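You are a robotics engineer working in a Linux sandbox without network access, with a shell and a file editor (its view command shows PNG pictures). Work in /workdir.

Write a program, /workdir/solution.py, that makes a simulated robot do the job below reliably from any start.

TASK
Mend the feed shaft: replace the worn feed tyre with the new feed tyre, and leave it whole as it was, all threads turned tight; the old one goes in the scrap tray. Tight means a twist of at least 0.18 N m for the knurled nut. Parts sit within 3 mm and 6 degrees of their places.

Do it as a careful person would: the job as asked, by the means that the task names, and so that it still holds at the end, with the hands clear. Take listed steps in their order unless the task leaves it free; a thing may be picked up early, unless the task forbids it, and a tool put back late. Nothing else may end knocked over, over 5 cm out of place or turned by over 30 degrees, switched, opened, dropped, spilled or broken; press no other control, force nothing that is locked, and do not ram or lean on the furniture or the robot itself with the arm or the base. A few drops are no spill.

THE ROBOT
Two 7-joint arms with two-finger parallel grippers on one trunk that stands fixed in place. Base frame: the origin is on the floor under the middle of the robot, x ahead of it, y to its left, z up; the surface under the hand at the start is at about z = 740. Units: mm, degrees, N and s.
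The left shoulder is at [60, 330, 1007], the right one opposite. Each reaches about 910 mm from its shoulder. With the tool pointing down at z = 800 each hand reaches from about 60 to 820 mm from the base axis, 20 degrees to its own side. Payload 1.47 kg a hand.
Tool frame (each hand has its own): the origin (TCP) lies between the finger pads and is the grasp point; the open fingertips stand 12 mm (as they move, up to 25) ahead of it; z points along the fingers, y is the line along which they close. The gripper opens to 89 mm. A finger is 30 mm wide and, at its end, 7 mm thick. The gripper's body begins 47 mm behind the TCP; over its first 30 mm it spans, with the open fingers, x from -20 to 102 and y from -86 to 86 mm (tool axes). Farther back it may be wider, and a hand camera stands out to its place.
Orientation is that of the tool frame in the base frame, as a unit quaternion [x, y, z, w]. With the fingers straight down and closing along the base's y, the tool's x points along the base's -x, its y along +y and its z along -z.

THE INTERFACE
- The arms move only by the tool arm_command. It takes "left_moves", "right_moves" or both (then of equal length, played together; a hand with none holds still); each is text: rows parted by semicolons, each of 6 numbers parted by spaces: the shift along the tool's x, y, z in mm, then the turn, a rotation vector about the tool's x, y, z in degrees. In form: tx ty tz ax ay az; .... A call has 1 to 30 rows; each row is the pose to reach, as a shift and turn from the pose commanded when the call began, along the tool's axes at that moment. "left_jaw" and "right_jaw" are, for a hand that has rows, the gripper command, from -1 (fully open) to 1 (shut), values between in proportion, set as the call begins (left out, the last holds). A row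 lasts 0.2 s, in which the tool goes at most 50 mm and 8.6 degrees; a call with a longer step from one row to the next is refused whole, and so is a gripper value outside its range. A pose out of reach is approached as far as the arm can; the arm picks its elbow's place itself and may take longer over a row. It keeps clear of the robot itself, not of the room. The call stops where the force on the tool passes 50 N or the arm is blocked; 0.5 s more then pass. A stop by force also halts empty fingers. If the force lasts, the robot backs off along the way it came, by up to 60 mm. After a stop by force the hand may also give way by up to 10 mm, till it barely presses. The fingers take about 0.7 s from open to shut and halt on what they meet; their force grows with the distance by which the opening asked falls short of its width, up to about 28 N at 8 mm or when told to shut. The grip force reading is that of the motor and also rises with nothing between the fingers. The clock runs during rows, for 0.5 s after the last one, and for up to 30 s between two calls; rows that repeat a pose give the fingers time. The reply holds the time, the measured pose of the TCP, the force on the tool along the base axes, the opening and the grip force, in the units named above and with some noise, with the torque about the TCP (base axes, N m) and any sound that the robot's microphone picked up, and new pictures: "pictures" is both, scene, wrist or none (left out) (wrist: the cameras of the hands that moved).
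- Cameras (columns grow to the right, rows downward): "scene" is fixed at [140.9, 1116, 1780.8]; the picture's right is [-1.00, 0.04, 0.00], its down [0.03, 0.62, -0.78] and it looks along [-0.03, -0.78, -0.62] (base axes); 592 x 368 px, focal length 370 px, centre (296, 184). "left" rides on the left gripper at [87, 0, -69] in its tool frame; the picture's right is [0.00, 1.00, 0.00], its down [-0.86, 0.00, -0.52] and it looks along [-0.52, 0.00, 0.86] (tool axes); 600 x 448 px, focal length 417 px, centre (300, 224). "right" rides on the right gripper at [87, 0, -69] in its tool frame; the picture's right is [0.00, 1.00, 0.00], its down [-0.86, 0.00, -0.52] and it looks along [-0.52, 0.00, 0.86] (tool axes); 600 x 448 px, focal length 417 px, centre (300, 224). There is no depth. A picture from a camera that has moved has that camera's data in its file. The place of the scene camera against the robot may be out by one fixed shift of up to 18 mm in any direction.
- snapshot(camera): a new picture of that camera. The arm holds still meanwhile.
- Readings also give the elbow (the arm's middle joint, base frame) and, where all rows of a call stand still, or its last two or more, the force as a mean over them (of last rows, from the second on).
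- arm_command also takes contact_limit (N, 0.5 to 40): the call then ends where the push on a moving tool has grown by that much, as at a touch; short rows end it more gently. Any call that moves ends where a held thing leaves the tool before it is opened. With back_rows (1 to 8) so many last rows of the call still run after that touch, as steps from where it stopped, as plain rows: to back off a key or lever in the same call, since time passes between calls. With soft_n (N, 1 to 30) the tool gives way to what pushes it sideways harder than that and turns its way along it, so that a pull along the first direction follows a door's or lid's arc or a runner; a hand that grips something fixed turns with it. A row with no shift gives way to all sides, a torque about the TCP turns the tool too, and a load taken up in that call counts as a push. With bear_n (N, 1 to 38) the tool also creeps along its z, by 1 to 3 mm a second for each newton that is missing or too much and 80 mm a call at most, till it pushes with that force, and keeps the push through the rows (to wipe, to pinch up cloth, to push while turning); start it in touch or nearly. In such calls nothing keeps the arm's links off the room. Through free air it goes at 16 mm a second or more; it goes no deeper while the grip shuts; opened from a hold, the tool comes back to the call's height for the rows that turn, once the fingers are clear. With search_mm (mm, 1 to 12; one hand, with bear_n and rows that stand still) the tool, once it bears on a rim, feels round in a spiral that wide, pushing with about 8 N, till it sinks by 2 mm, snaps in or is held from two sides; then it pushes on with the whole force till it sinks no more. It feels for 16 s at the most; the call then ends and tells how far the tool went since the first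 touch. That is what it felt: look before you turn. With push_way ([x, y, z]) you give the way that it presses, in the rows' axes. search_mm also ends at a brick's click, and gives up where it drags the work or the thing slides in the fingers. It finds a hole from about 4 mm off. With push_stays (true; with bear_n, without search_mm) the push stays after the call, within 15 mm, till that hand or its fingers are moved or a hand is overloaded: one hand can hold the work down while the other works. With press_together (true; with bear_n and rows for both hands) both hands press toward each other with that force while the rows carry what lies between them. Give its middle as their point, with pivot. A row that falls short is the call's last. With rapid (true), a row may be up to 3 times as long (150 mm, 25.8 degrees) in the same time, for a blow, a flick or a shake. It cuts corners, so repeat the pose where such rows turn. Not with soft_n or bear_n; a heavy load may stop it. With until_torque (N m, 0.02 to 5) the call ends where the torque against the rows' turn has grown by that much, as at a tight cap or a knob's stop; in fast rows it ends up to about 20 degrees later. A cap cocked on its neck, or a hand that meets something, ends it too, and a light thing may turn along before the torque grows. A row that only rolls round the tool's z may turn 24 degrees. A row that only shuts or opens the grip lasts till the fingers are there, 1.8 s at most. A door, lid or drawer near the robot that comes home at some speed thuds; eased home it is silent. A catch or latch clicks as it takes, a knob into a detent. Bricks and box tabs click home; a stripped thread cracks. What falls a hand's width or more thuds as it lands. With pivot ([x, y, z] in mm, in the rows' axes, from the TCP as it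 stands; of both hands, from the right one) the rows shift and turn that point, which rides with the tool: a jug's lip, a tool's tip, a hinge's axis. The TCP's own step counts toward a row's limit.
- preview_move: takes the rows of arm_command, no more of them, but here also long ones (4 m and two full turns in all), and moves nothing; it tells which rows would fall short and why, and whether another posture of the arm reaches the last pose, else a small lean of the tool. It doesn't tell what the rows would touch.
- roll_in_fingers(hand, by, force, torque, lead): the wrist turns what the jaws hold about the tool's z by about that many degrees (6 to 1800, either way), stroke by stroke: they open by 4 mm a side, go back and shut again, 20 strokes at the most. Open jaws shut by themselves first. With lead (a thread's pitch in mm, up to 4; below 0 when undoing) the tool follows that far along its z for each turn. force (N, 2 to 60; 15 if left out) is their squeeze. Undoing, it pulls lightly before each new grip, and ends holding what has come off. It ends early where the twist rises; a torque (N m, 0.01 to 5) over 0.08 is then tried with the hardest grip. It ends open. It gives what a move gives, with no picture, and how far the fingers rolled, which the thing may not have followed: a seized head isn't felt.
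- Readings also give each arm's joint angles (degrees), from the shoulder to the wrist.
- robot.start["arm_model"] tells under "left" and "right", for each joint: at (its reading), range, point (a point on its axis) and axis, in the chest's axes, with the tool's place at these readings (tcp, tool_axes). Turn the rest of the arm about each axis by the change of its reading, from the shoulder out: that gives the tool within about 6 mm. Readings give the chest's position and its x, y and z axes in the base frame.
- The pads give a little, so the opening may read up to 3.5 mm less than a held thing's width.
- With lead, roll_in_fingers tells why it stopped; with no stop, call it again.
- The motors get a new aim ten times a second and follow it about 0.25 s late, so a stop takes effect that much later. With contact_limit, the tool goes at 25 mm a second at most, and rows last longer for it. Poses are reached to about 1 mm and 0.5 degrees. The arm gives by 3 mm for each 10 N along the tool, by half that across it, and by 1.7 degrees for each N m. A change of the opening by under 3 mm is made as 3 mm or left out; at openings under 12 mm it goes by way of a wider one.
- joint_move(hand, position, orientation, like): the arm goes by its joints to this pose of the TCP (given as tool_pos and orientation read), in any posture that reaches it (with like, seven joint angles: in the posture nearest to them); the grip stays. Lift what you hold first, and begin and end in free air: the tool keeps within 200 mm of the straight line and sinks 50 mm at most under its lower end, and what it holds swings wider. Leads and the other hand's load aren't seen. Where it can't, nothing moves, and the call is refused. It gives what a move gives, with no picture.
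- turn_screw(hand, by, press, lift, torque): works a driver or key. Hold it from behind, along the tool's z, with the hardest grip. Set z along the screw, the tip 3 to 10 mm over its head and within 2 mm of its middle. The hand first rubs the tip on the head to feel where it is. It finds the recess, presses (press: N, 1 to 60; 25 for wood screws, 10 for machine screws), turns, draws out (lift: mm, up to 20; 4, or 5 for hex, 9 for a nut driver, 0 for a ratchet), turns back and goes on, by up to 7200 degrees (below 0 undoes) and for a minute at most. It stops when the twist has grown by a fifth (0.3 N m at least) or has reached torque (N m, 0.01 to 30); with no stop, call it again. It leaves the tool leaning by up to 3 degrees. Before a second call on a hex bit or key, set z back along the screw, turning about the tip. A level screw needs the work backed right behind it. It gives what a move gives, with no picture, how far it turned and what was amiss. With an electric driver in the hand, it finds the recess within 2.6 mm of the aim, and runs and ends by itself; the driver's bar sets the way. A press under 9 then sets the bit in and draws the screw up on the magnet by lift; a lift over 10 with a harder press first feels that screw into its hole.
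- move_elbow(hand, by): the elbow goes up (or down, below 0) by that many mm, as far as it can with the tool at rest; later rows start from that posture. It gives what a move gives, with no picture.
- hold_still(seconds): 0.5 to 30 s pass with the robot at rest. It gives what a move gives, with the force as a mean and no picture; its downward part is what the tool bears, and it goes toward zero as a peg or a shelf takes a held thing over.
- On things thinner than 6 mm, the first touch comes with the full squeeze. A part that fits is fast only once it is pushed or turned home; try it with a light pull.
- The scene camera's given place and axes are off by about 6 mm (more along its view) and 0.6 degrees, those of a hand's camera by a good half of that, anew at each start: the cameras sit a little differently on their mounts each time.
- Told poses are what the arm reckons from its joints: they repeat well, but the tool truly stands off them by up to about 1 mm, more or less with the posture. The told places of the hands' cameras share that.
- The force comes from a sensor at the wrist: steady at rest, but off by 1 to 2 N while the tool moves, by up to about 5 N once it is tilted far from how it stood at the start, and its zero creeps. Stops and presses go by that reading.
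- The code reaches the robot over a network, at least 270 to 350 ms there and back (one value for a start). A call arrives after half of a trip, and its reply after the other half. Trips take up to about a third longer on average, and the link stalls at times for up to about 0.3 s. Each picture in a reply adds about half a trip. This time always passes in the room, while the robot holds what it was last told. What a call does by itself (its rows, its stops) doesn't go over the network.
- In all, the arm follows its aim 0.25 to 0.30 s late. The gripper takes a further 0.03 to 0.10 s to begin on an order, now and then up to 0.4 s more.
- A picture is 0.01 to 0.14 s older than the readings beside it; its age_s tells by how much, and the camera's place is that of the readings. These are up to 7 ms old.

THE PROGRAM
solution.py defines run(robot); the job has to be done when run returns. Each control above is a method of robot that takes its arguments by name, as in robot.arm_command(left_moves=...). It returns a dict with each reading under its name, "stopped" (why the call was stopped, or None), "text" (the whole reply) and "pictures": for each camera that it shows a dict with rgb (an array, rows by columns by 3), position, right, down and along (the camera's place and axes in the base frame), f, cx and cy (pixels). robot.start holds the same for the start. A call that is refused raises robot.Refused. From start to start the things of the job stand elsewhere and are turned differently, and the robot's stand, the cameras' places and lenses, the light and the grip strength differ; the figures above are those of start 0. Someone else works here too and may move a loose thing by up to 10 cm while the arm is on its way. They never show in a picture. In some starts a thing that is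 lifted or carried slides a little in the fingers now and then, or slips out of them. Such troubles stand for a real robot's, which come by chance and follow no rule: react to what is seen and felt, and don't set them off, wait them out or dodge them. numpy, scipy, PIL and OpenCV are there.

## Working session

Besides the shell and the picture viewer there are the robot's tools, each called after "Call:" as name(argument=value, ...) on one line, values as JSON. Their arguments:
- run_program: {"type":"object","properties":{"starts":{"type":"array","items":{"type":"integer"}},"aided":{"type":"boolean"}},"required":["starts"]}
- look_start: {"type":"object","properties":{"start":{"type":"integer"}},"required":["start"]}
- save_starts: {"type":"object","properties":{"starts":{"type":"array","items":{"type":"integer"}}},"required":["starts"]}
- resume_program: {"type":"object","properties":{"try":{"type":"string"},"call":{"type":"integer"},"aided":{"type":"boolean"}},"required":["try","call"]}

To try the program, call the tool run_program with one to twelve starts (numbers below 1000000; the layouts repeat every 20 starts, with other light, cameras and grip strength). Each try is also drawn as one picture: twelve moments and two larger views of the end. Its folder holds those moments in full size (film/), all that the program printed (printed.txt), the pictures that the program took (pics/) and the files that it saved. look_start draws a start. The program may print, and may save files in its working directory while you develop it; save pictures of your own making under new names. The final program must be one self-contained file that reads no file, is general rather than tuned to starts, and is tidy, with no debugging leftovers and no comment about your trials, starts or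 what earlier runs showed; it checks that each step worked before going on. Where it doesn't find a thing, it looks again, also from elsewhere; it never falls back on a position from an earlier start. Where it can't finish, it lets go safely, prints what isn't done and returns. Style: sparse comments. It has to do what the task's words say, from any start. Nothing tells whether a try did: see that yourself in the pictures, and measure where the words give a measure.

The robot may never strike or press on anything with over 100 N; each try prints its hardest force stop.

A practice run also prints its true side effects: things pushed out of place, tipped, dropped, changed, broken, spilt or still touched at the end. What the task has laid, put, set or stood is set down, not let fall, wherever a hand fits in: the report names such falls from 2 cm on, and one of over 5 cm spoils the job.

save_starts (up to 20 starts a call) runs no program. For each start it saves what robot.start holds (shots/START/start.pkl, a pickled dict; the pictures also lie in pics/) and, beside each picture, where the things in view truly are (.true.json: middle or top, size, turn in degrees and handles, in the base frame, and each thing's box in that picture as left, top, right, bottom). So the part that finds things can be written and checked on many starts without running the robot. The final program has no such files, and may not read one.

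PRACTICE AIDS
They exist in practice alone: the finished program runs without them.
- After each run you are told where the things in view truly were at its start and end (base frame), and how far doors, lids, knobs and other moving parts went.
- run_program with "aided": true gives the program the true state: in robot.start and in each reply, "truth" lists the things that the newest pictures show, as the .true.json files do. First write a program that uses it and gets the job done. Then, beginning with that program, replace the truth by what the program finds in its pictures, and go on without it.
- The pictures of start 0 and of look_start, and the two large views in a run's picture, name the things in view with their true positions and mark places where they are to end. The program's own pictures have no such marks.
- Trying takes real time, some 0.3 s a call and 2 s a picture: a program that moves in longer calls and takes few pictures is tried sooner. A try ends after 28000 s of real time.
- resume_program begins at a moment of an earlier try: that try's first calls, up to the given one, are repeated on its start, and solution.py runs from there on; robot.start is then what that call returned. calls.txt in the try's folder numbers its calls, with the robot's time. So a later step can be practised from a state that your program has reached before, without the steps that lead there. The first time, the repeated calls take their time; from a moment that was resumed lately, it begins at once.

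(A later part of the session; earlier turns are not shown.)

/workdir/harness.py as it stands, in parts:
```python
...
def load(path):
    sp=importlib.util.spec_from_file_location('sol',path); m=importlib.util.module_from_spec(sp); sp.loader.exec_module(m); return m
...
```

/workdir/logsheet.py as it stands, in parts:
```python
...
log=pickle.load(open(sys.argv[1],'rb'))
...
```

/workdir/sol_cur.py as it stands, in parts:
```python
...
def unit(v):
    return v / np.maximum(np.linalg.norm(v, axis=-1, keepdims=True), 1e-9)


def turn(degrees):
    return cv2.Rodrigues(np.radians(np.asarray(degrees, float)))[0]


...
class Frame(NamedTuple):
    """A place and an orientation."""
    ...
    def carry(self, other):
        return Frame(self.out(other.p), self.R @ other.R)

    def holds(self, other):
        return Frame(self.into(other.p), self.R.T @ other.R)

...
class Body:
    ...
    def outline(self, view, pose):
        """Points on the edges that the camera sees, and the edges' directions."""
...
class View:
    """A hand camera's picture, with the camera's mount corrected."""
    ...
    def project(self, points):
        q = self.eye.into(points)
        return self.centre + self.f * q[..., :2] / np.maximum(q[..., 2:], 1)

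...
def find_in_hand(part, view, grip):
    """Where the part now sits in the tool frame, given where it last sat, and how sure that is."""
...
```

```bash
cd /workdir && grep -E '^\s+\*|trying|look#.*\[|RIM' runs/009_start0/printed.txt | cut -c1-190 | head -170
```

```text
       * calibration right [-1.97  1.26  9.44  0.01  0.3  -0.25] [605.2   39.92 739.8 ] [0.81 0.78 0.8  0.82]
       * holder [604.35  39.66 739.8 ] -179.93 0.98
       * gap knurled nut 0.37 0.91 0.74
       * holder [605.2   39.81 739.8 ] -179.95 0.95
       * holder [604.97  39.15 739.8 ] -179.83 0.91
       * gap knurled nut 0.05 0.9 0.84
  23 look#8 right unscrew>wind_back>look [knurled nut [605.0, 40.0, 880.0] tilt 0 yaw -155.0]
       * holder [604.7   39.59 739.8 ] -179.84 0.93
       * gap knurled nut 0.74 0.88 0.89
  27 look#9 right unscrew>wind_back>look [knurled nut [605.0, 40.0, 881.0] tilt 0 yaw 137.0]
       * holder [604.53  40.03 739.8 ] -179.83 0.83
       * gap knurled nut 1.36 0.75 0.89
  31 look#10 right unscrew>wind_back>look [knurled nut [605.0, 40.0, 882.0] tilt 0 yaw 69.0]
       * holder [604.77  39.66 739.8 ] -179.88 0.79
       * gap knurled nut 2.36 0.83 0.89
  35 look#11 right unscrew>wind_back>look [knurled nut [605.0, 40.0, 883.0] tilt 0 yaw 1.0]
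       * holder [604.81  39.98 739.8 ] -179.89 0.76
       * gap knurled nut 3.19 0.82 0.89
  39 look#12 right unscrew>wind_back>look [knurled nut [605.0, 40.0, 884.0] tilt 0 yaw -66.0]
       * holder [604.57  39.93 739.8 ] -179.86 0.76
       * gap knurled nut 4.15 0.82 0.91
  43 look#13 right unscrew>wind_back>look [knurled nut [605.0, 40.0, 885.0] tilt 0 yaw -133.0]
       * holder [604.65  40.15 739.8 ] -179.85 0.77
       * gap knurled nut 5.39 0.84 0.87
  47 look#14 right unscrew>wind_back>look [knurled nut [605.0, 40.0, 886.0] tilt 0 yaw 160.0]
       * holder [604.88  40.07 739.8 ] -179.88 0.77
       * gap knurled nut 6.22 0.85 0.87
  51 look#15 right unscrew>wind_back>look [knurled nut [605.0, 40.0, 887.0] tilt 0 yaw 93.0]
       * holder [604.54  40.04 739.8 ] -179.85 0.77
       * gap knurled nut 6.96 0.9 0.9
  56 look#16 right take_off>close_on>look [knurled nut [605.0, 40.0, 890.0] tilt 0 yaw 27.0]
  58 look#17 right strip>take_off>look [knurled nut [605.0, 40.0, 909.0] tilt 0 yaw 26.0]
       * in hand knurled nut [-1.05 -0.24 19.42] [-0.99 -0.06  0.35] [ 0.02 -0.25 -0.  ] 0.88
       * set down knurled nut [530.59 -64.23 747.58] 0.06
  65 look#18 right visit_holder>look_from>look [knurled nut [530.0, -64.0, 747.0] tilt 0 yaw 24.0]
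       * holder [605.38  39.8  739.8 ] -179.91 0.8
       * gap brass bush -0.88 0.82 0.4
       * holder [605.4   39.82 739.8 ] -179.96 0.81
  72 look#21 right strip>take_off>look [brass bush [605.0, 40.0, 909.0] tilt 0 yaw -90.0]
       * in hand brass bush [ 0.03 -0.27 19.73] [ 0.66 -0.14 -0.05] [-0.01 -0.04  0.  ] 0.85
       * set down brass bush [494.76   5.17 746.87] -0.66
  79 look#22 right visit_holder>look_from>look [brass bush [495.0, 5.0, 747.0] tilt 0 yaw -86.0]
       * holder [605.17  39.7  739.8 ] 179.99 0.77
       * gap guide disc -0.72 0.93 0.75
       * holder [604.92  39.88 739.8 ] -179.99 0.8
  84 look#24 right take_off>close_on>look [guide disc [605.0, 39.0, 850.0] tilt 0 yaw -90.0]
  86 look#25 right strip>take_off>look [guide disc [605.0, 39.0, 908.0] tilt 0 yaw -90.0]
       * in hand guide disc [-0.75 -0.32 19.95] [-0.34 -0.08 -0.06] [ 0.   -0.27 -0.  ] 0.87
       * set down guide disc [ 545.57 -139.94  746.04] -0.48
  93 look#26 right visit_holder>look_from>look [guide disc [545.0, -140.0, 746.0] tilt 0 yaw -102.0]
       * holder [604.72  39.75 739.8 ] 179.91 0.79
       * gap long spacer 0.22 0.85 0.62
       * holder [604.7   39.92 739.8 ] -179.91 0.8
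  98 look#28 right take_off>close_on>look [long spacer [605.0, 39.0, 831.0] tilt 0 yaw -90.0]
 100 look#29 right strip>take_off>look [long spacer [605.0, 40.0, 914.0] tilt 0 yaw -90.0]
       * in hand long spacer [-0.05 -0.07 18.8 ] [0.05 0.05 0.61] [ 0.   -0.21  0.  ] 0.84
       * set down long spacer [ 470.43 -110.02  752.5 ] -0.57
 107 look#30 right visit_holder>look_from>look [long spacer [471.0, -110.0, 753.0] tilt 0 yaw -96.0]
       * holder [605.29  39.86 739.8 ] -179.97 0.8
       * gap worn feed tyre -1.13 0.77 0.77
       * holder [605.01  39.75 739.8 ] -179.96 0.65
 114 look#33 right scrap>take_off>look [worn feed tyre [605.0, 40.0, 914.0] tilt 0 yaw -90.0]
       * in hand worn feed tyre [ 1.53 -0.46 20.4 ] [-1.21  0.8   0.36] [0.09 0.6  0.  ] 0.75
 117 look#34 right scrap>look [worn feed tyre [643.0, -109.0, 806.0] tilt 0 yaw -106.0]
       * set down worn feed tyre [ 676.88 -122.73  755.16] -1.07
 123 look#35 right locate>look_from>look [worn feed tyre [675.0, -122.0, 756.0] tilt 0 yaw -106.0]
       * located worn feed tyre [ 676.58 -122.16  752.  ] 0.0 0.83
       * calibration left [ 1.07 -3.63 -6.28 -0.28  0.37  0.14] [605.1   39.71 739.81] [0.89 0.9 ]
       * located new feed tyre [566.46 364.94 752.  ] 0.0 0.97
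       * close new feed tyre [566.24 364.52 752.  ] 0.0 0.97 0.98
 137 look#40 left pick>close_on>look [new feed tyre [568.0, 366.0, 752.0] tilt 1 yaw 34.0]
       * gripped new feed tyre [ 0.83 -2.03 15.  ] [-0.27 -2.07 15.7 ] [ 0.11 -1.3  -0.  ] 0.88
       * set down new feed tyre [495.34 150.02 751.9 ] -0.1
 145 look#41 right locate>look_from>look [new feed tyre [497.0, 152.0, 752.0] tilt 0 yaw 8.0]
       * located new feed tyre [497.12 151.88 752.  ] 0.0 0.96
       * close new feed tyre [497.22 151.94 752.  ] 0.0 0.96 0.96
 152 look#43 right pick>close_on>look [new feed tyre [497.0, 151.0, 752.0] tilt 0 yaw 7.0]
       * gripped new feed tyre [ 2.97 -0.17 19.28] [ 1.43 -0.16 20.54] [ 0.02 -0.05 -0.  ] 0.84
 154 look#44 right fit>thread_on>look [new feed tyre [605.0, 39.0, 912.0] tilt 0 yaw -7.0]
       * in hand new feed tyre [ 3.37 -0.19 19.3 ] [ 0.41 -0.02  0.02] [ 0.01 -0.12  0.  ] 0.75
       * holder [604.96  39.9  739.8 ] -179.96 0.74
       * lowered new feed tyre -0.31
 161 look#45 right visit_holder>look_from>look [new feed tyre [606.0, 40.0, 806.0] tilt 0 yaw -7.0]
       * holder [605.28  40.01 739.8 ] 180.0 0.78
       * gap new feed tyre 0.83 0.82 0.82
       * located long spacer [ 470.71 -110.49  753.  ] 0.0 0.99
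       * close long spacer [ 470.8  -110.33  753.  ] 0.0 0.98 0.99
       * gripped long spacer [ 0.65 -0.54 18.  ] [ 0.27 -0.53 18.35] [ 0.01  0.01 -0.  ] 0.91
 172 look#49 right fit>thread_on>look [long spacer [605.0, 41.0, 931.0] tilt 0 yaw -90.0]
       * in hand long spacer [ 0.88 -0.29 18.51] [0.24 0.25 0.52] [ 0.05 -0.06 -0.  ] 0.86
       * holder [605.34  39.8  739.8 ] -179.96 0.79
       * lowered long spacer -0.52
 181 look#50 right visit_holder>look_from>look [long spacer [605.0, 40.0, 831.0] tilt 0 yaw -90.0]
       * holder [605.56  39.87 739.8 ] -179.88 0.79
       * gap long spacer -0.02 0.82 0.65
       * located guide disc [ 545.34 -139.42  746.5 ] 0.0 1.0
       * close guide disc [ 545.44 -139.58  746.5 ] 0.0 0.99 1.0
 190 look#53 right pick>close_on>look [guide disc [545.0, -140.0, 747.0] tilt 0 yaw -102.0]
       * gripped guide disc [ 0.17 -0.21 19.4 ] [-0.28 -0.2  19.89] [ 0.   -0.03  0.  ] 0.98
 192 look#54 right fit>thread_on>look [guide disc [606.0, 39.0, 923.0] tilt 0 yaw -90.0]
       * in hand guide disc [ 1.13 -0.44 19.52] [ 0.96 -0.23  0.13] [-0.02 -0.13  0.  ] 0.82
       * holder [605.1   39.84 739.8 ] -179.88 0.79
       * lowered guide disc -0.23
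 201 look#55 right visit_holder>look_from>look [guide disc [606.0, 40.0, 850.0] tilt 0 yaw -90.0]
       * holder [604.96  39.93 739.8 ] -179.95 0.76
       * gap guide disc 0.39 0.92 0.72
       * located brass bush [494.47   4.83 747.5 ] 0.0 0.97
       * close brass bush [494.64   4.98 747.5 ] 0.0 0.93 0.99
 210 look#58 right pick>close_on>look [brass bush [495.0, 4.0, 748.0] tilt 1 yaw -86.0]
       * gripped brass bush [-0.36 -0.13 20.  ] [-0.79 -0.13 20.43] [0.03 0.08 0.  ] 0.85
 212 look#59 right fit>thread_on>look [brass bush [605.0, 40.0, 925.0] tilt 0 yaw -89.0]
       * in hand brass bush [-0.34 -0.02 19.34] [ 0.02  0.11 -0.66] [ 0.03 -0.21 -0.  ] 0.87
       * holder [605.03  40.15 739.8 ] -179.95 0.77
       * lowered brass bush 0.56
 221 look#60 right visit_holder>look_from>look [brass bush [605.0, 40.0, 864.0] tilt 0 yaw -89.0]
       * holder [604.93  39.86 739.8 ] -179.96 0.78
       * gap brass bush 0.51 0.76 0.4
       * located knurled nut [529.93 -64.09 747.5 ] 0.0 0.82
       * close knurled nut [529.87 -64.06 747.5 ] 0.0 0.73 0.82
 230 look#63 right pick>close_on>look [knurled nut [530.0, -64.0, 748.0] tilt 0 yaw 25.0]
       * gripped knurled nut [ 0.01 -0.38 19.6 ] [-0.06 -0.38 19.72] [0.04 0.25 0.  ] 0.84
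 232 look#64 right fit>thread_on>look [knurled nut [605.0, 40.0, 925.0] tilt 0 yaw 29.0]
       * in hand knurled nut [-0.4  -0.06 19.83] [-0.41  0.32  0.23] [ 0.03 -0.4  -0.  ] 0.86
       * holder [605.02  39.96 739.8 ] 179.98 0.8
       * lowered knurled nut -0.63
 240 look#65 right tighten>wind_back>look [drive gear [605.0, 39.0, 774.0] tilt 0 yaw -90.0] [new feed tyre [605.0, 40.0, 806.0] tilt 0 yaw -7.0] [guide disc [605.0, 40.0, 850.0] tilt 0 yaw 
       * holder [605.28  39.6  739.8 ] -179.98 0.76
       * gap knurled nut 6.79 0.89 0.98
 244 look#66 right tighten>wind_back>look [knurled nut [605.0, 40.0, 886.0] tilt 0 yaw 80.0]
       * holder [604.07  39.62 739.8 ] -179.94 0.78
       * gap knurled nut 6.9 0.83 0.78
 248 look#67 right tighten>wind_back>look [knurled nut [605.0, 40.0, 885.0] tilt 0 yaw 148.0]
       * holder [604.13  39.61 739.8 ] -179.91 0.79
       * gap knurled nut 5.56 0.83 0.73
 252 look#68 right tighten>wind_back>look [knurled nut [605.0, 40.0, 884.0] tilt 0 yaw -146.0]
       * holder [604.03  39.58 739.8 ] -179.93 0.8
       * gap knurled nut 4.74 0.84 0.81
 256 look#69 right tighten>wind_back>look [knurled nut [605.0, 40.0, 883.0] tilt 0 yaw -78.0]
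       * holder [605.44  39.37 739.8 ] -179.95 0.83
       * gap knurled nut 2.84 0.82 0.8
 260 look#70 right tighten>wind_back>look [knurled nut [605.0, 40.0, 882.0] tilt 0 yaw -8.0]
       * holder [605.17  39.61 739.8 ] -179.97 0.87
       * gap knurled nut 1.55 0.78 0.75
 264 look#71 right tighten>wind_back>look [knurled nut [605.0, 40.0, 881.0] tilt 0 yaw 65.0]
       * holder [604.19  39.45 739.8 ] -179.92 0.94
       * gap knurled nut 1.33 0.79 0.79
 268 look#72 right tighten>wind_back>look [knurled nut [605.0, 40.0, 880.0] tilt 0 yaw 136.0]
       * holder [604.4   39.53 739.8 ] -179.91 0.98
       * gap knurled nut 0.53 0.81 0.79
 274 look#73 right tighten>wind_back>look [drive gear [605.0, 40.0, 774.0] tilt 0 yaw -90.0] [knurled nut [605.0, 40.0, 879.0] tilt 0 yaw 27.0]
       * holder [604.85  39.61 739.8 ] -179.86 0.94
       * gap knurled nut -0.19 0.96 0.96
       * holder [604.52  39.7  739.8 ] -179.85 0.96
       * gap knurled nut 0.39 0.88 0.76
```

View /workdir/runs/009_start0/film.png

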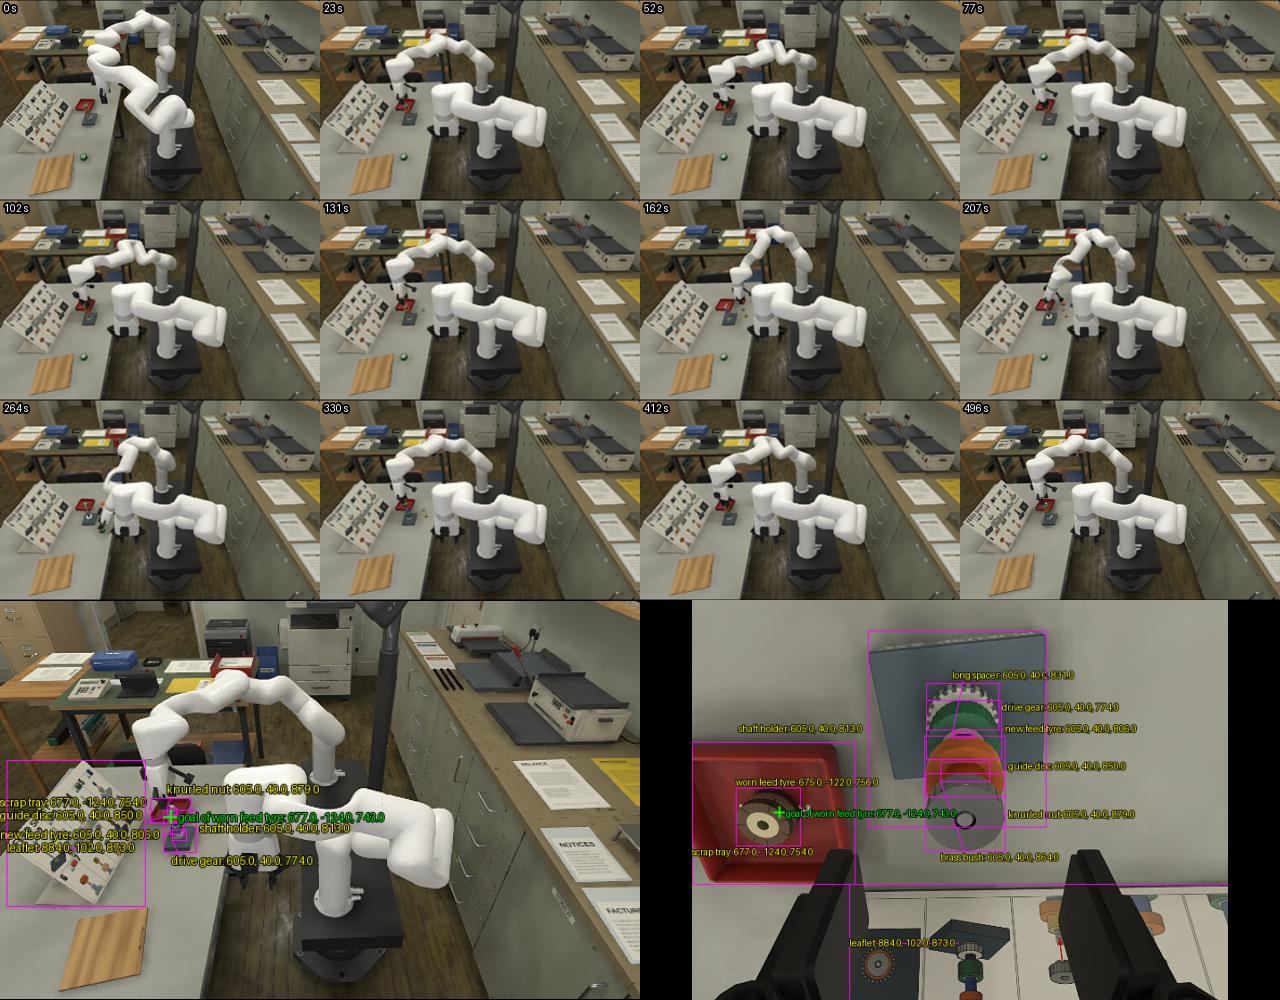

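```bash
cd /workdir && for s in 2 5; do echo == $s; grep -E '^\s+\*|trying|RIM|preview' runs/009_start$s/printed.txt | grep -v 'gap knurled' | cut -c1-170 | sed -n '1p;12,48p'; done; echo; sed -n '/fit>thread_on/,$p' runs/009_start6/printed.txt | cut -c1-230 | head -80
```

```text
== 2
       * calibration right [ 0.59 -0.88  0.47 -0.01 -0.38  0.01] [605.71  -9.81 740.51] [0.81 0.81 0.83 0.83]
       * in hand knurled nut [-0.65  0.23 20.63] [-1.28  0.12  1.27] [ 0.04 -0.22  0.  ] 0.95
       * set down knurled nut [ 535.15 -109.9   748.07] 0.54
       * holder [606.12  -9.93 740.51] 0.14 0.8
       * gap brass bush -0.16 0.77 0.39
       * holder [606.   -10.2  740.51] 0.1 0.8
       * in hand brass bush [ 0.55  0.12 19.49] [ 1.2  -0.02 -0.27] [-0.01 -0.    0.  ] 0.86
       * set down brass bush [495.37 -45.01 748.01] 0.44
       * holder [605.72  -9.77 740.51] 0.07 0.79
       * gap guide disc -0.06 0.92 0.74
       * holder [605.84 -10.21 740.51] 0.07 0.81
       * in hand guide disc [-0.44  0.32 18.69] [ 0.44  0.23 -1.38] [-0.03 -0.14  0.  ] 0.95
       * set down guide disc [ 545.78 -184.61  748.01] 1.45
       * holder [605.9   -9.93 740.51] 0.07 0.83
       * gap long spacer 0.09 0.88 0.7
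       * holder [605.92  -9.98 740.51] 0.01 0.81
       * in hand long spacer [-0.23  0.17 17.61] [ 0.52  0.15 -1.  ] [0.06 0.08 0.  ] 0.85
       * set down long spacer [ 474.87 -154.14  753.99] 0.95
       * holder [605.96  -9.84 740.51] 0.08 0.8
       * gap worn feed tyre 0.11 0.82 0.66
       * holder [605.65  -9.82 740.51] 0.21 0.68
       * in hand worn feed tyre [-9.04  0.   27.02] [-12.3   -0.08   6.88] [-0.02  9.84 -0.  ] 0.95
       * set down worn feed tyre [ 687.03 -178.32  756.23] -2.95
       * located worn feed tyre [ 675.48 -178.31  756.11] 16.57 0.89
       * located new feed tyre [609.99 192.42 752.  ] 0.0 0.95
       * close new feed tyre [610.21 192.18 752.  ] 0.0 0.91 0.94
       * gripped new feed tyre [ 3.59  0.84 19.86] [-7.98  0.83 18.9 ] [-0.09  7.64 -0.01] 0.85
trying again: the new feed tyre doesn't sit in the fingers as it should
       * located new feed tyre [609.98 192.83 752.  ] 0.0 0.95
       * close new feed tyre [610.37 192.49 752.  ] 0.0 0.89 0.94
       * gripped new feed tyre [ 3.4  -0.62 19.64] [-8.25 -0.61 19.34] [-0.16  7.59 -0.01] 0.83
trying again: the new feed tyre doesn't sit in the fingers as it should
       * located new feed tyre [610.21 192.97 752.  ] 0.0 0.94
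       * close new feed tyre [610.39 192.69 752.  ] 0.0 0.94 0.94
       * gripped new feed tyre [ 2.71  0.98 19.78] [-7.63  0.97 18.37] [0.04 7.56 0.  ] 0.85
trying again: the new feed tyre doesn't sit in the fingers as it should
       * located new feed tyre [610.43 193.07 752.  ] 0.0 0.94
       * close new feed tyre [610.74 192.82 752.  ] 0.0 0.93 0.94
== 5
       * calibration right [-1.5   2.57  1.9  -0.19  0.14 -0.24] [ 606.38 -159.75  740.55] [0.8  0.74 0.78 0.68]
       * in hand knurled nut [-0.29 -0.2  19.37] [-0.21  0.06 -0.1 ] [0.06 0.39 0.  ] 0.91
       * set down knurled nut [ 531.18 -265.95  748.14] 0.58
       * holder [ 606.21 -160.24  740.55] 0.59 0.85
       * gap brass bush 0.6 0.72 0.4
       * holder [ 606.07 -159.9   740.55] 0.6 0.86
       * in hand brass bush [-0.02  0.12 18.44] [ 0.15  0.35 -0.76] [ 0.01 -0.55  0.  ] 0.97
       * set down brass bush [ 495.69 -200.29  748.07] 0.5
       * holder [ 606.2  -160.15  740.55] 0.6 0.8
       * gap guide disc 1.0 0.93 0.71
       * holder [ 605.81 -159.88  740.55] 0.6 0.86
       * in hand guide disc [-0.14 -0.18 21.07] [-0.57  0.1   0.77] [ 0.02 -0.37  0.  ] 0.92
       * set down guide disc [ 545.87 -340.12  746.83] 0.26
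       * holder [ 606.04 -159.95  740.55] 0.64 0.82
       * gap long spacer 1.2 0.8 0.63
       * holder [ 606.   -160.    740.55] 0.62 0.87
       * in hand long spacer [-0.48  0.01 18.46] [-0.71 -0.11  0.77] [-0.06 -0.55  0.  ] 0.98
       * set down long spacer [ 500.38 -114.86  752.94] -0.17
       * holder [ 605.87 -159.91  740.55] 0.62 0.79
       * gap worn feed tyre 1.61 0.74 0.76
       * holder [ 606.18 -159.93  740.55] 0.6 0.74
       * in hand worn feed tyre [-5.02 -0.11 26.19] [-9.21  0.08  6.45] [-0.01 11.54 -0.  ] 0.91
       * set down worn feed tyre [ 671.73 -333.69  756.94] -2.82
       * located worn feed tyre [ 664.63 -328.49  752.  ] 0.0 0.84
       * located new feed tyre [592.67 -26.05 752.  ] 0.0 0.98
       * close new feed tyre [592.77 -25.87 752.  ] 0.0 0.86 0.97
       * gripped new feed tyre [ 3.73 -0.78 20.85] [-8.21 -0.77 17.44] [0.68 7.84 0.04] 0.85
trying again: the new feed tyre doesn't sit in the fingers as it should
       * located new feed tyre [592.21 -26.4  752.  ] 0.0 0.98
       * close new feed tyre [592.58 -26.06 752.  ] 0.0 0.82 0.97
       * gripped new feed tyre [ 3.76  0.4  19.54] [-8.47  0.39 17.02] [0.67 7.76 0.04] 0.84
trying again: the new feed tyre doesn't sit in the fingers as it should
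       * located new feed tyre [592.57 -26.87 752.  ] 0.0 0.99
       * close new feed tyre [592.57 -26.77 752.  ] 0.0 0.86 0.99
       * gripped new feed tyre [ 3.55 -0.21 19.54] [-7.69 -0.21 15.84] [0.68 7.79 0.04] 0.85
trying again: the new feed tyre doesn't sit in the fingers as it should
       * located new feed tyre [592.24 -27.81 752.  ] 0.0 0.98
       * close new feed tyre [592.31 -27.72 752.  ] 0.0 0.86 0.98

 155  271.2 ( 4.0) r fit>thread_on>move [597.8, -107.7, 931.8] F[0.3, 0.0, -1.2] Tz 0.01 w38.7 q7 -140 
 156 look#45 right fit>thread_on>look [new feed tyre [605.0, -111.0, 913.0] tilt 0 yaw 127.0]
       * in hand new feed tyre [-8.33 -0.32 27.21] [-11.63  -0.12   7.42] [ 0.   11.74  0.  ] 0.8
       * holder [ 604.59 -109.6   739.32] 0.36 0.68
trying again: the new feed tyre has slid too far in the fingers
 157  273.1 ( 1.6) r recover>move [597.8, -107.4, 941.7] F[0.4, -0.2, -1.6] Tz 0.01 w38.7 q7 -140 
 159  276.6 ( 3.7) r recover>set_down>move [479.9, -56.2, 790.6] F[0.4, -0.4, -1.2] Tz 0.04 w38.7 q7 -133 
 160  279.3 ( 3.0) r recover>set_down>move [479.9, -56.7, 771.1] F[0.5, -0.7, -0.8] Tz 0.01 w38.7 q7 -132 TOUCH row 9 (
       * set down new feed tyre [500.39 -60.17 751.66] -4.15
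 161  280.6 ( 1.2) r set_down>release>jaw [479.9, -56.7, 771.0] F[0.5, -0.5, -1.1] Tz 0.03 w52.8 q7 -132 
 162  282.7 ( 1.5) r recover>set_down>move [478.5, -57.1, 941.0] F[0.4, -0.4, -1.9] Tz 0.03 w52.8 q7 -134 
 163  284.4 ( 1.3) r locate>look_from>move [500.4, -58.9, 942.9] F[0.4, 0.0, -0.1] Tz 0.0 w69.7 q7 -154 
 164 look#46 right locate>look_from>look [new feed tyre [487.0, -59.0, 752.0] tilt 0 yaw 137.0]
       * located new feed tyre [486.47 -58.26 752.  ] 0.0 0.97
 166  288.3 ( 1.9) r fetch>pick>move [479.7, -57.8, 816.4] F[0.1, -0.6, -0.8] Tz 0.05 w58.8 q7 -122 
 167 look#47 right fetch>pick>look
       * close new feed tyre [486.27 -58.19 752.  ] 0.0 0.89 0.97
 168  290.0 ( 1.0) r fetch>pick>move [479.8, -56.7, 800.9] F[0.3, -0.2, -1.4] Tz 0.02 w58.8 q7 -122 
 169  292.3 ( 1.7) r fetch>pick>move [479.3, -57.1, 771.2] F[0.3, -0.5, -1.4] Tz 0.04 w58.8 q7 -121 
 170  293.6 ( 1.2) r pick>close_on>jaw [479.3, -57.2, 771.5] F[0.4, -0.3, -1.1] Tz 0.03 w38.7 q7 -121 
 171 look#48 right pick>close_on>look
       * gripped new feed tyre [ 3.69 -0.16 20.38] [ 2.24 -0.15 22.09] [ 0.07 -0.41 -0.  ] 0.76
 172  297.6 ( 4.3) r fit>thread_on>move [598.4, -107.5, 932.9] F[0.6, -0.8, -1.2] Tz 0.05 w38.7 q7 -132 
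 173 look#49 right fit>thread_on>look [new feed tyre [605.0, -111.0, 913.0] tilt 1 yaw 126.0]
       * in hand new feed tyre [ 3.8  -0.39 20.75] [ 0.11 -0.23  0.37] [-0.04 -0.82 -0.  ] 0.79
       * holder [ 604.82 -109.7   739.32] 0.41 0.68
 174  299.4 ( 1.6) r thread_on>settle>move [598.2, -108.1, 922.4] F[0.6, -0.7, -1.3] Tz 0.04 w38.7 q7 -134 
 175  300.5 ( 1.1) r thread_on>settle>move [598.0, -107.7, 922.5] F[0.5, -0.6, -1.1] Tz 0.04 w38.7 q7 -134 
 176  301.6 ( 1.1) r thread_on>settle>move [597.9, -106.7, 922.3] F[0.7, -0.6, -1.4] Tz 0.03 w38.7 q7 -134 
 177  302.7 ( 1.2) r thread_on>settle>move [597.9, -106.7, 922.4] F[0.6, -0.4, -1.3] Tz 0.03 w38.7 q7 -134 
 178  304.6 ( 2.1) r fit>thread_on>move [598.8, -107.6, 913.8] F[0.4, -0.3, -1.3] Tz 0.02 w38.7 q7 -134 
 179  309.5 ( 7.7) r fit>thread_on>move [598.2, -107.4, 825.5] F[-0.3, -0.4, -0.3] Tz 0.01 w38.7 q7 -136 TOUCH row 19 
       * lowered new feed tyre -0.47
 180  310.8 ( 1.9) r fit>release>jaw [598.3, -107.3, 825.5] F[0.6, -0.5, -1.1] Tz 0.03 w52.8 q7 -136 
 181  313.1 ( 1.6) r visit_holder>look_from>move [605.4, -109.0, 942.2] F[-0.7, 0.0, -0.2] Tz 0.0 w59.5 q7 -154 
 182 look#50 right visit_holder>look_from>look [new feed tyre [605.0, -110.0, 806.0] tilt 0 yaw 125.0]
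       * holder [ 604.76 -109.52  739.32] 0.33 0.79
       * gap new feed tyre -0.49 0.74 0.84
 183  316.5 ( 2.0) r locate>look_from>move [470.3, -264.0, 942.1] F[0.4, -0.2, 0.0] Tz 0.0 w69.7 q7 -128 
 184 look#51 right locate>look_from>look
       * located long spacer [ 469.96 -265.3   753.  ] 0.0 0.97
 186  319.4 ( 1.4) r fetch>pick>move [469.3, -266.0, 818.6] F[0.0, -0.1, -0.5] Tz 0.01 w36.9 q7 -149 
 187 look#52 right fetch>pick>look
       * close long spacer [ 469.59 -264.98  753.  ] 0.0 0.95 0.95
 188  321.1 ( 1.0) r fetch>pick>move [469.8, -265.0, 804.7] F[0.2, -0.1, 0.2] Tz 0.01 w36.9 q7 -153 
 189  323.4 ( 1.7) r fetch>pick>move [469.2, -264.9, 771.5] F[0.1, 0.0, -0.1] Tz 0.0 w36.9 q7 -160 
 190  324.9 ( 1.4) r pick>close_on>jaw [469.2, -264.6, 771.4] F[0.3, -0.1, -0.1] Tz 0.0 w16.4 q7 -160 
 191 look#53 right pick>close_on>look [long spacer [469.0, -266.0, 753.0] tilt 0 yaw -103.0]
       * gripped long spacer [ 0.05 -0.54 18.4 ] [-0.53 -0.51 19.02] [-0.01  0.15 -0.  ] 0.77
 192  329.9 ( 6.7) r fit>thread_on>move [604.7, -109.2, 948.1] F[0.2, 0.0, -0.1] Tz 0.0 w16.4 q7 -156 
 193 look#54 right fit>thread_on>look [long spacer [605.0, -110.0, 931.0] tilt 0 yaw -90.0]
       * in hand long spacer [ 0.26 -0.28 17.51] [ 0.2   0.26 -0.89] [ 0.03 -0.09 -0.  ] 0.73
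       * holder [ 604.77 -109.58  739.32] 0.29 0.78
 194  332.1 ( 2.2) r thread_on>settle>move [604.9, -110.2, 921.5] F[0.1, 0.1, -0.1] Tz 0.0 w16.4 q7 -157 
 195  333.2 ( 1.3) r thread_on>settle>move [604.7, -109.1, 920.3] F[0.2, 0.0, -0.1] Tz 0.01 w16.4 q7 -156 
 196  334.2 ( 1.5) r thread_on>settle>move [605.0, -109.3, 920.4] F[0.3, 0.1, -0.4] Tz 0.01 w16.4 q7 -157 
 197  336.1 ( 2.3) r fit>thread_on>move [604.9, -110.0, 912.7] F[0.1, -0.1, -0.2] Tz 0.01 w16.4 q7 -157 
 198  337.9 ( 2.8) r fit>thread_on>move [605.3, -109.5, 902.2] F[0.1, -0.2, -0.2] Tz 0.01 w16.4 q7 -157 TOUCH row 5 (
       * lowered long spacer 53.69
 199  339.4 ( 2.7) r fit>thread_on>move [605.3, -109.4, 902.2] F[0.0, -0.3, 0.6] Tz 0.01 w16.4 q7 -157 TOUCH row 3 (
       * lowered long spacer 53.69
 200  341.0 ( 3.0) r fit>thread_on>move [605.2, -109.6, 902.2] F[-0.4, -0.7, 0.5] Tz 0.01 w16.4 q7 -156 TOUCH row 3 (
       * lowered long spacer 53.69
 201  342.3 ( 1.9) r fit>release>jaw [605.2, -109.5, 902.2] F[0.7, -0.3, 0.0] Tz 0.0 w30.4 q7 -156 
 202  344.3 ( 1.4) r visit_holder>look_from>move [605.0, -109.1, 940.4] F[0.3, -0.3, 0.1] Tz 0.0 w60.3 q7 -155 
 203 look#55 right visit_holder>look_from>look [long spacer [606.0, -110.0, 884.0] tilt 1 yaw -90.0]
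       * holder [ 605.11 -109.19  739.32] 0.32 0.58
 204  346.3 ( 1.0) r visit_holder>look_from>move [603.7, -109.4, 940.6] F[0.3, -0.2, -0.1] Tz 0.0 w60.3 q7 -155 
 205 look#56 right visit_holder>look_from>look
       * holder [ 604.88 -109.16  740.  ] 0.33 0.58
 206  348.2 ( 1.1) r visit_holder>look_from>move [603.9, -109.4, 941.7] F[0.5, -0.1, -0.2] Tz 0.0 w60.3 q7 -155 
 207 look#57 right visit_holder>look_from>look
       * holder [ 604.99 -109.21  740.  ] 0.32 0.59
 208  350.1 ( 1.0) r visit_holder>look_from>move [603.9, -109.4, 941.8] F[0.4, -0.1, 0.0] Tz 0.0 w60.3 q7 -155 
 209 look#58 right visit_holder>look_from>look
       * holder [ 605.22 -109.27  740.  ] 0.34 0.59
trying again: the shaft holder isn't seen clearly
 210  352.0 ( 1.0) r visit_holder>look_from>move [603.9, -109.4, 941.7] F[0.3, 0.1, -0.3] Tz 0.0 w60.3 q7 -155 
 211 look#59 right visit_holder>look_from>look
       * holder [ 605.23 -109.27  740.  ] 0.32 0.58
```

```bash
cd /workdir && cat logsheet.py; python3 - <<'E'
import pickle
for s in (2,5,6):
    L=pickle.load(open(f'runs/009_start{s}/log.pkl','rb'))
    print(s,[(i,e['tag']) for i,e in enumerate(L)][33:52])
E
```

```text
import sys,pickle,cv2,numpy as np
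log=pickle.load(open(sys.argv[1],'rb'))
if len(sys.argv)==2:
    print(' | '.join(f"{i}:{e['tag']}" for i,e in enumerate(log))); sys.exit()
cols,sc=int(sys.argv[2]),float(sys.argv[3]); crop=None; ims=[]
for a in sys.argv[4:]:
    if a.startswith('@'): crop=list(map(int,a[1:].split(','))) if a[1:] else None; continue
    e=log[int(a)]; im=e['pic']['rgb'][...,::-1].copy()
    if crop: im=im[crop[1]:crop[3],crop[0]:crop[2]]
    im=cv2.resize(im,None,fx=sc,fy=sc,interpolation=cv2.INTER_CUBIC if sc>1 else cv2.INTER_AREA)
    cv2.putText(im,a+' '+e['tag'],(4,14),0,0.45,(0,255,255),1); ims.append(im)
H=max(i.shape[0] for i in ims); W=max(i.shape[1] for i in ims)
rows=-(-len(ims)//cols); S=np.zeros((rows*H,cols*W,3),np.uint8)
for k,i in enumerate(ims): S[k//cols*H:k//cols*H+i.shape[0],k%cols*W:k%cols*W+i.shape[1]]=i
cv2.imwrite('v/a.png',S)
2 [(33, '113 scrap'), (34, '119 locate>look_from'), (35, '121 locate>look_from'), (36, '124 fetch>pick'), (37, '128 pick>close_on'), (38, '132 locate>look_from'), (39, '135 fetch>pick'), (40, '139 pick>close_on'), (41, '143 locate>look_from'), (42, '146 fetch>pick'), (43, '150 pick>close_on'), (44, '154 locate>look_from'), (45, '157 fetch>pick'), (46, '161 pick>close_on'), (47, '165 locate>look_from'), (48, '168 fetch>pick'), (49, '172 pick>close_on'), (50, '176 locate>look_from'), (51, '179 fetch>pick')]
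5 [(33, '115 scrap'), (34, '121 locate>look_from'), (35, '123 locate>look_from'), (36, '126 fetch>pick'), (37, '130 pick>close_on'), (38, '134 locate>look_from'), (39, '137 fetch>pick'), (40, '141 pick>close_on'), (41, '145 locate>look_from'), (42, '148 fetch>pick'), (43, '152 pick>close_on'), (44, '156 locate>look_from'), (45, '159 fetch>pick'), (46, '163 pick>close_on'), (47, '167 locate>look_from'), (48, '170 fetch>pick'), (49, '174 pick>close_on'), (50, '178 locate>look_from'), (51, '181 fetch>pick')]
6 [(33, '114 scrap>take_off'), (34, '117 scrap'), (35, '123 locate>look_from'), (36, '125 locate>look_from'), (37, '128 fetch>pick'), (38, '132 pick>close_on'), (39, '136 locate>look_from'), (40, '139 fetch>pick'), (41, '143 pick>close_on'), (42, '147 locate>look_from'), (43, '150 fetch>pick'), (44, '154 pick>close_on'), (45, '156 fit>thread_on'), (46, '164 locate>look_from'), (47, '167 fetch>pick'), (48, '171 pick>close_on'), (49, '173 fit>thread_on'), (50, '182 visit_holder>look_from'), (51, '184 locate>look_from')]
```

```bash
cd /workdir && cat > ov.py <<'E'
# helpers to rebuild views from a log and draw overlays
import pickle,importlib,cv2,numpy as np,sol_cur as m
np.set_printoptions(suppress=True,linewidth=250,precision=2)
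PARTS={p.name:p for p in (m.NUT,m.BUSH,m.DISC,m.SPACER,m.WORN,m.NEW)}
def log(run): return pickle.load(open(f'/workdir/runs/{run}/log.pkl','rb'))
def toolof(e):
    x,y,z,w=e['quat']; h=np.array([x,y,z]); return m.Frame(np.array(e['pos'],float),m.turn(m.unit(h)*2*np.degrees(np.arctan2(np.linalg.norm(h),w))))
def view(e,mount=None): return m.View(e['pic'],toolof(e),e['w'],e['mount'] if mount is None else mount,e['white'])
def truth(e,name):
    for t in e['truth'] or []:
        if t['name']==name and 'centre' in t: return t
def draw(e,v,items,crop=None,sc=2,label=''):
    im=cv2.resize(e['pic']['rgb'][...,::-1].copy(),None,fx=sc,fy=sc,interpolation=cv2.INTER_CUBIC)
    for body,pose,col in items:
        for p in v.project(body.outline(v,pose)[0]): cv2.circle(im,tuple(int(round(c)) for c in ((p+.5)*sc-.5)*8),8,col,-1,cv2.LINE_AA,3)
    if crop: im=im[int(crop[1]*sc):int(crop[3]*sc),int(crop[0]*sc):int(crop[2]*sc)].copy()
    cv2.putText(im,label or e['tag'],(4,14),0,0.45,(0,255,255),1); return im
def sheet(ims,cols,out='/workdir/v/a.png'):
    H=max(i.shape[0] for i in ims); W=max(i.shape[1] for i in ims); rows=-(-len(ims)//cols); S=np.zeros((rows*H,cols*W,3),np.uint8)
    for k,i in enumerate(ims): S[k//cols*H:k//cols*H+i.shape[0],k%cols*W:k%cols*W+i.shape[1]]=i
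    cv2.imwrite(out,S)
E
python3 - <<'E'
from ov import *
ims=[]
for run,i in (('009_start2',37),('009_start6',45),('009_start0',44)):
    L=log(run); e=L[i]; v=view(e)
    t=truth(e,'new feed tyre'); print(t)
    pose=m.Frame(np.array(t['centre'],float))
    g=v.tool.holds(pose); seen,sc=m.find_in_hand(m.NEW,v,g); print(g.p,seen.p,sc)
    ims.append(draw(e,v,[(m.NEW,pose,(0,255,255)),(m.NEW,v.tool.carry(seen),(0,0,255))],(190,150,410,420),2))
L=log('009_start6')
for i in (54,55): ims.append(draw(L[i],view(L[i]),[],(190,100,410,370),2))
sheet(ims,3)
E
```

```text
{'name': 'new feed tyre', 'centre': [609.0, 192.0, 752.0], 'size': [39.0, 39.0, 24.0], 'yaw': 118.0, 'tilt': 0, 'foot_top_z': [740.0, 764.0]}
[ 4.69  0.02 19.22] [ 2.62 -0.23 19.42] 0.8320477526191619
{'name': 'new feed tyre', 'centre': [605.0, -111.0, 913.0], 'size': [39.0, 39.0, 24.0], 'yaw': 127.0, 'tilt': 0, 'foot_top_z': [900.0, 925.0]}
[ 2.51 -0.93 20.22] [-7.88 -0.71 28.04] 0.8026059848625213
{'name': 'new feed tyre', 'centre': [605.0, 39.0, 912.0], 'size': [39.0, 39.0, 24.0], 'yaw': -7.0, 'tilt': 0, 'foot_top_z': [900.0, 925.0]}
[ 3.26 -0.75 19.84] [ 1.89 -0.26 20.52] 0.7462657745017028
```

View /workdir/v/a.png

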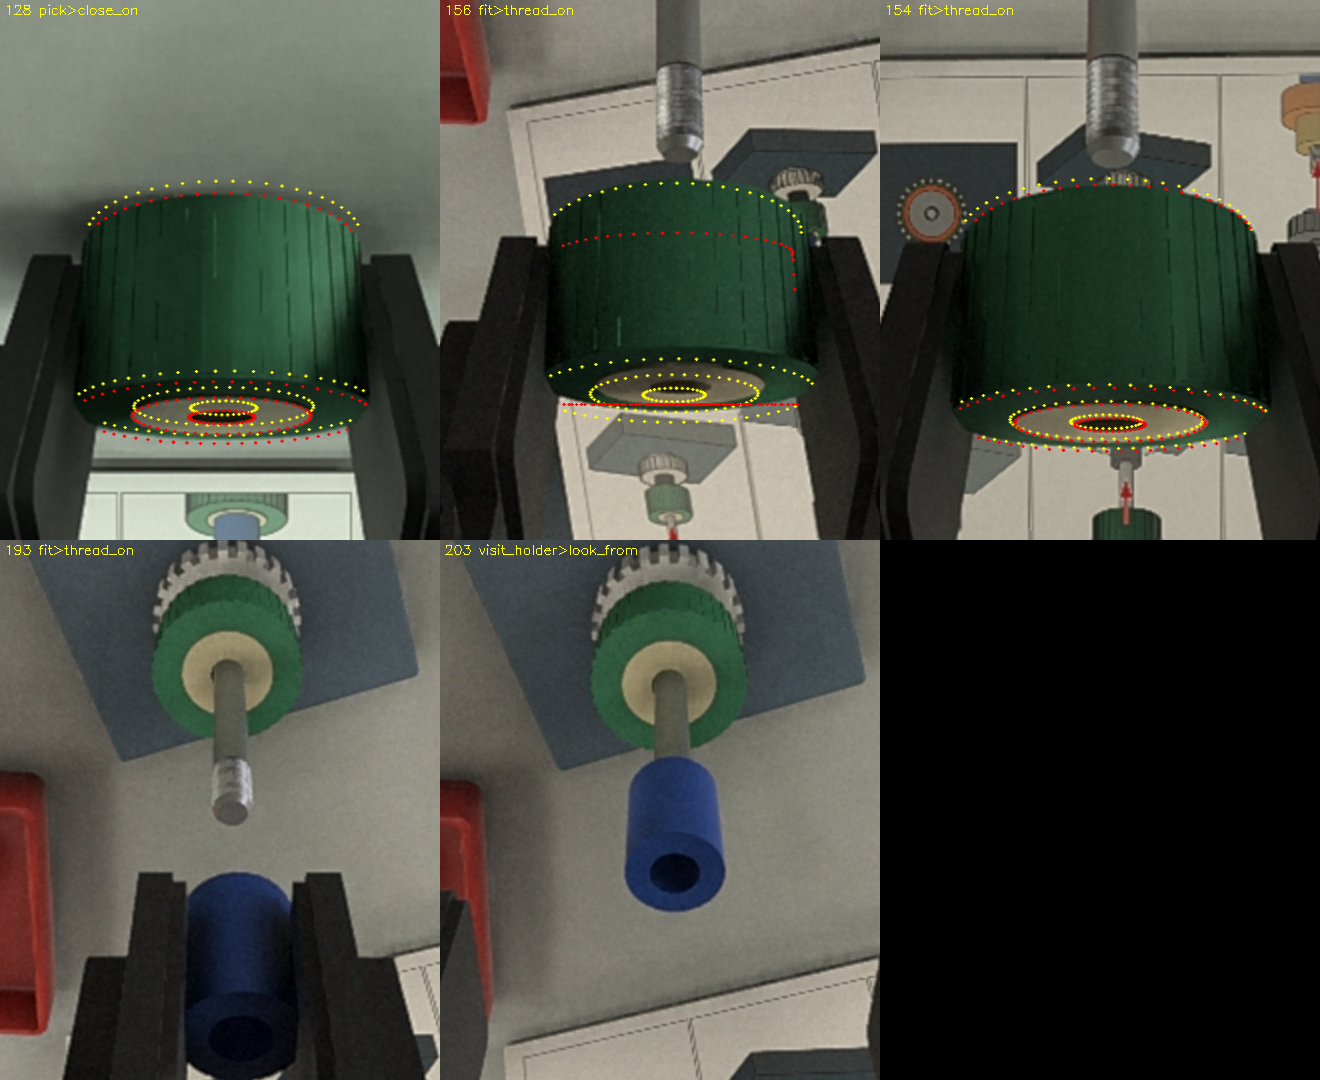

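```bash
cd /workdir && python3 - <<'E'
from ov import *
L=log('009_start0'); ims=[]
def crop_at(v,p,h=55): 
    c=v.project(np.array(p,float)); return (int(c[0]-h),int(c[1]-h),int(c[0]+h),int(c[1]+h))
for i,name in ((18,'brass bush'),(57,'brass bush'),(42,'new feed tyre'),(52,'guide disc'),(62,'knurled nut'),(31,'worn feed tyre')):
    e=L[i]; v=view(e); t=truth(e,name); p=np.array(t['centre'],float)
    c=crop_at(v,p,75 if 'tyre' in name or 'disc' in name else 55); sc=440/(c[2]-c[0])
    ims.append(draw(e,v,[],c,sc,name))
sheet(ims,3)
E
```

```text
Traceback (most recent call last):
  File "<stdin>", line 8, in <module>
  File "/workdir/ov.py", line 17, in draw
    cv2.putText(im,label or e['tag'],(4,14),0,0.45,(0,255,255),1); return im
    ~~~~~~~~~~~^^^^^^^^^^^^^^^^^^^^^^^^^^^^^^^^^^^^^^^^^^^^^^^^^^
cv2.error: OpenCV(4.12.0) :-1: error: (-5:Bad argument) in function 'putText'
> Overload resolution failed:
>  - Layout of the output array img is incompatible with cv::Mat
>  - Expected Ptr<cv::UMat> for argument 'img'
```

View /workdir/v/a.png

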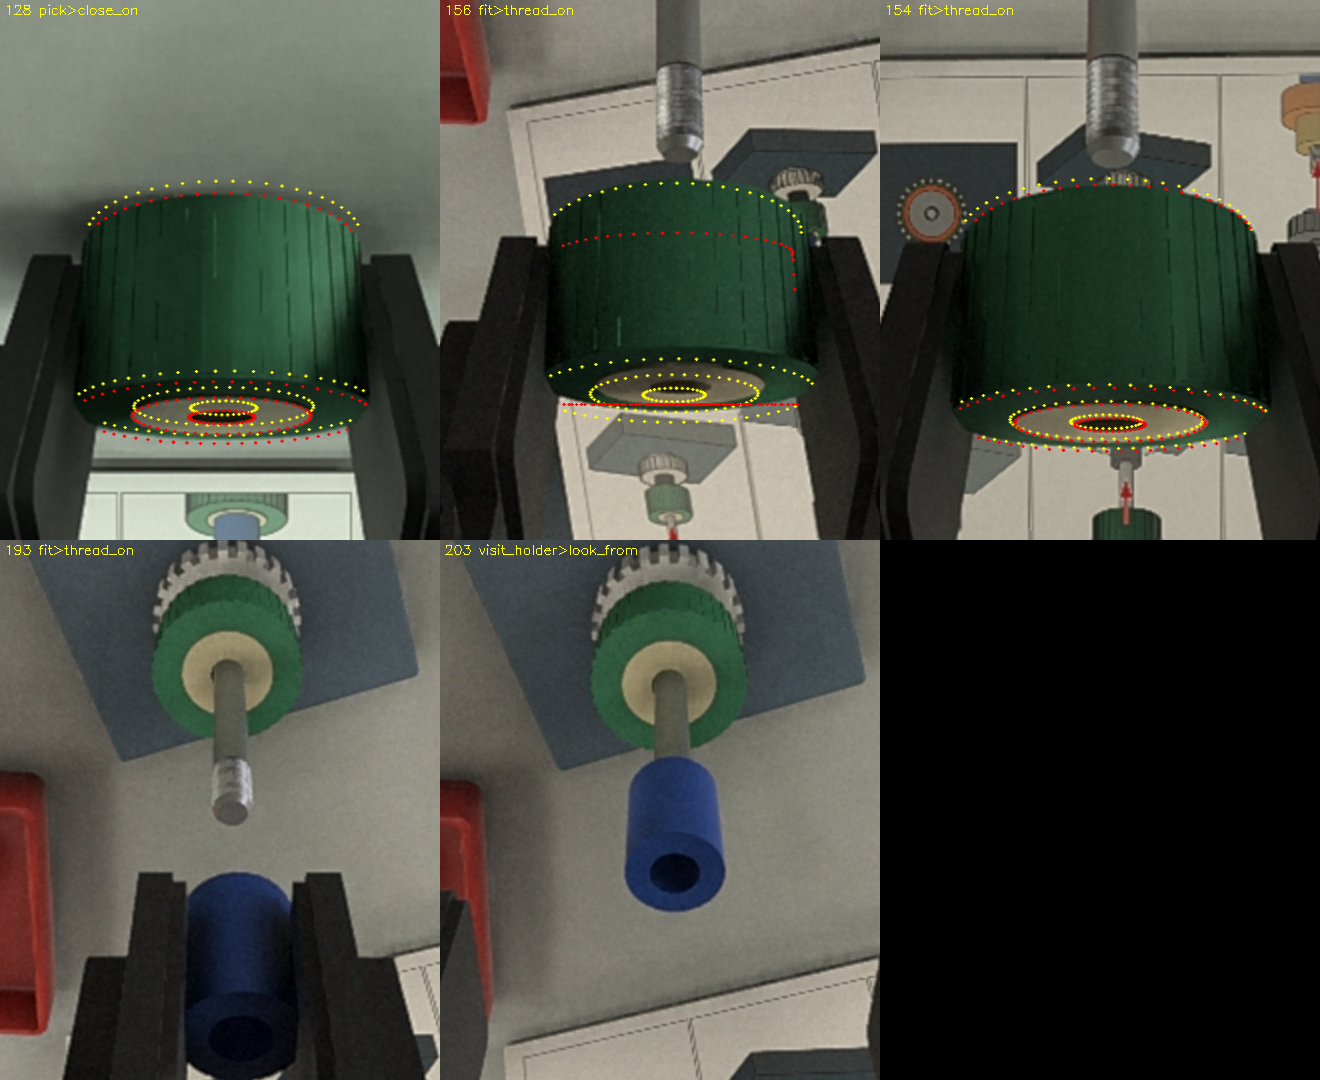

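```bash
cd /workdir && cat >> ov.py <<'E'
def crop_at(v,p,h=55):
    c=np.clip(v.project(np.array(p,float)),[h,h],[600-h,448-h]); return (int(c[0]-h),int(c[1]-h),int(c[0]+h),int(c[1]+h))
E
python3 - <<'E'
from ov import *
L=log('009_start0'); ims=[]
for i,name in ((18,'brass bush'),(57,'brass bush'),(42,'new feed tyre'),(52,'guide disc'),(62,'knurled nut'),(31,'worn feed tyre')):
    e=L[i]; v=view(e); t=truth(e,name); p=np.array(t['centre'],float)
    c=crop_at(v,p,75 if 'tyre' in name or 'disc' in name else 55); sc=440/(c[2]-c[0])
    ims.append(draw(e,v,[],c,sc,name))
sheet(ims,3)
E
```

```text
(no output)
```

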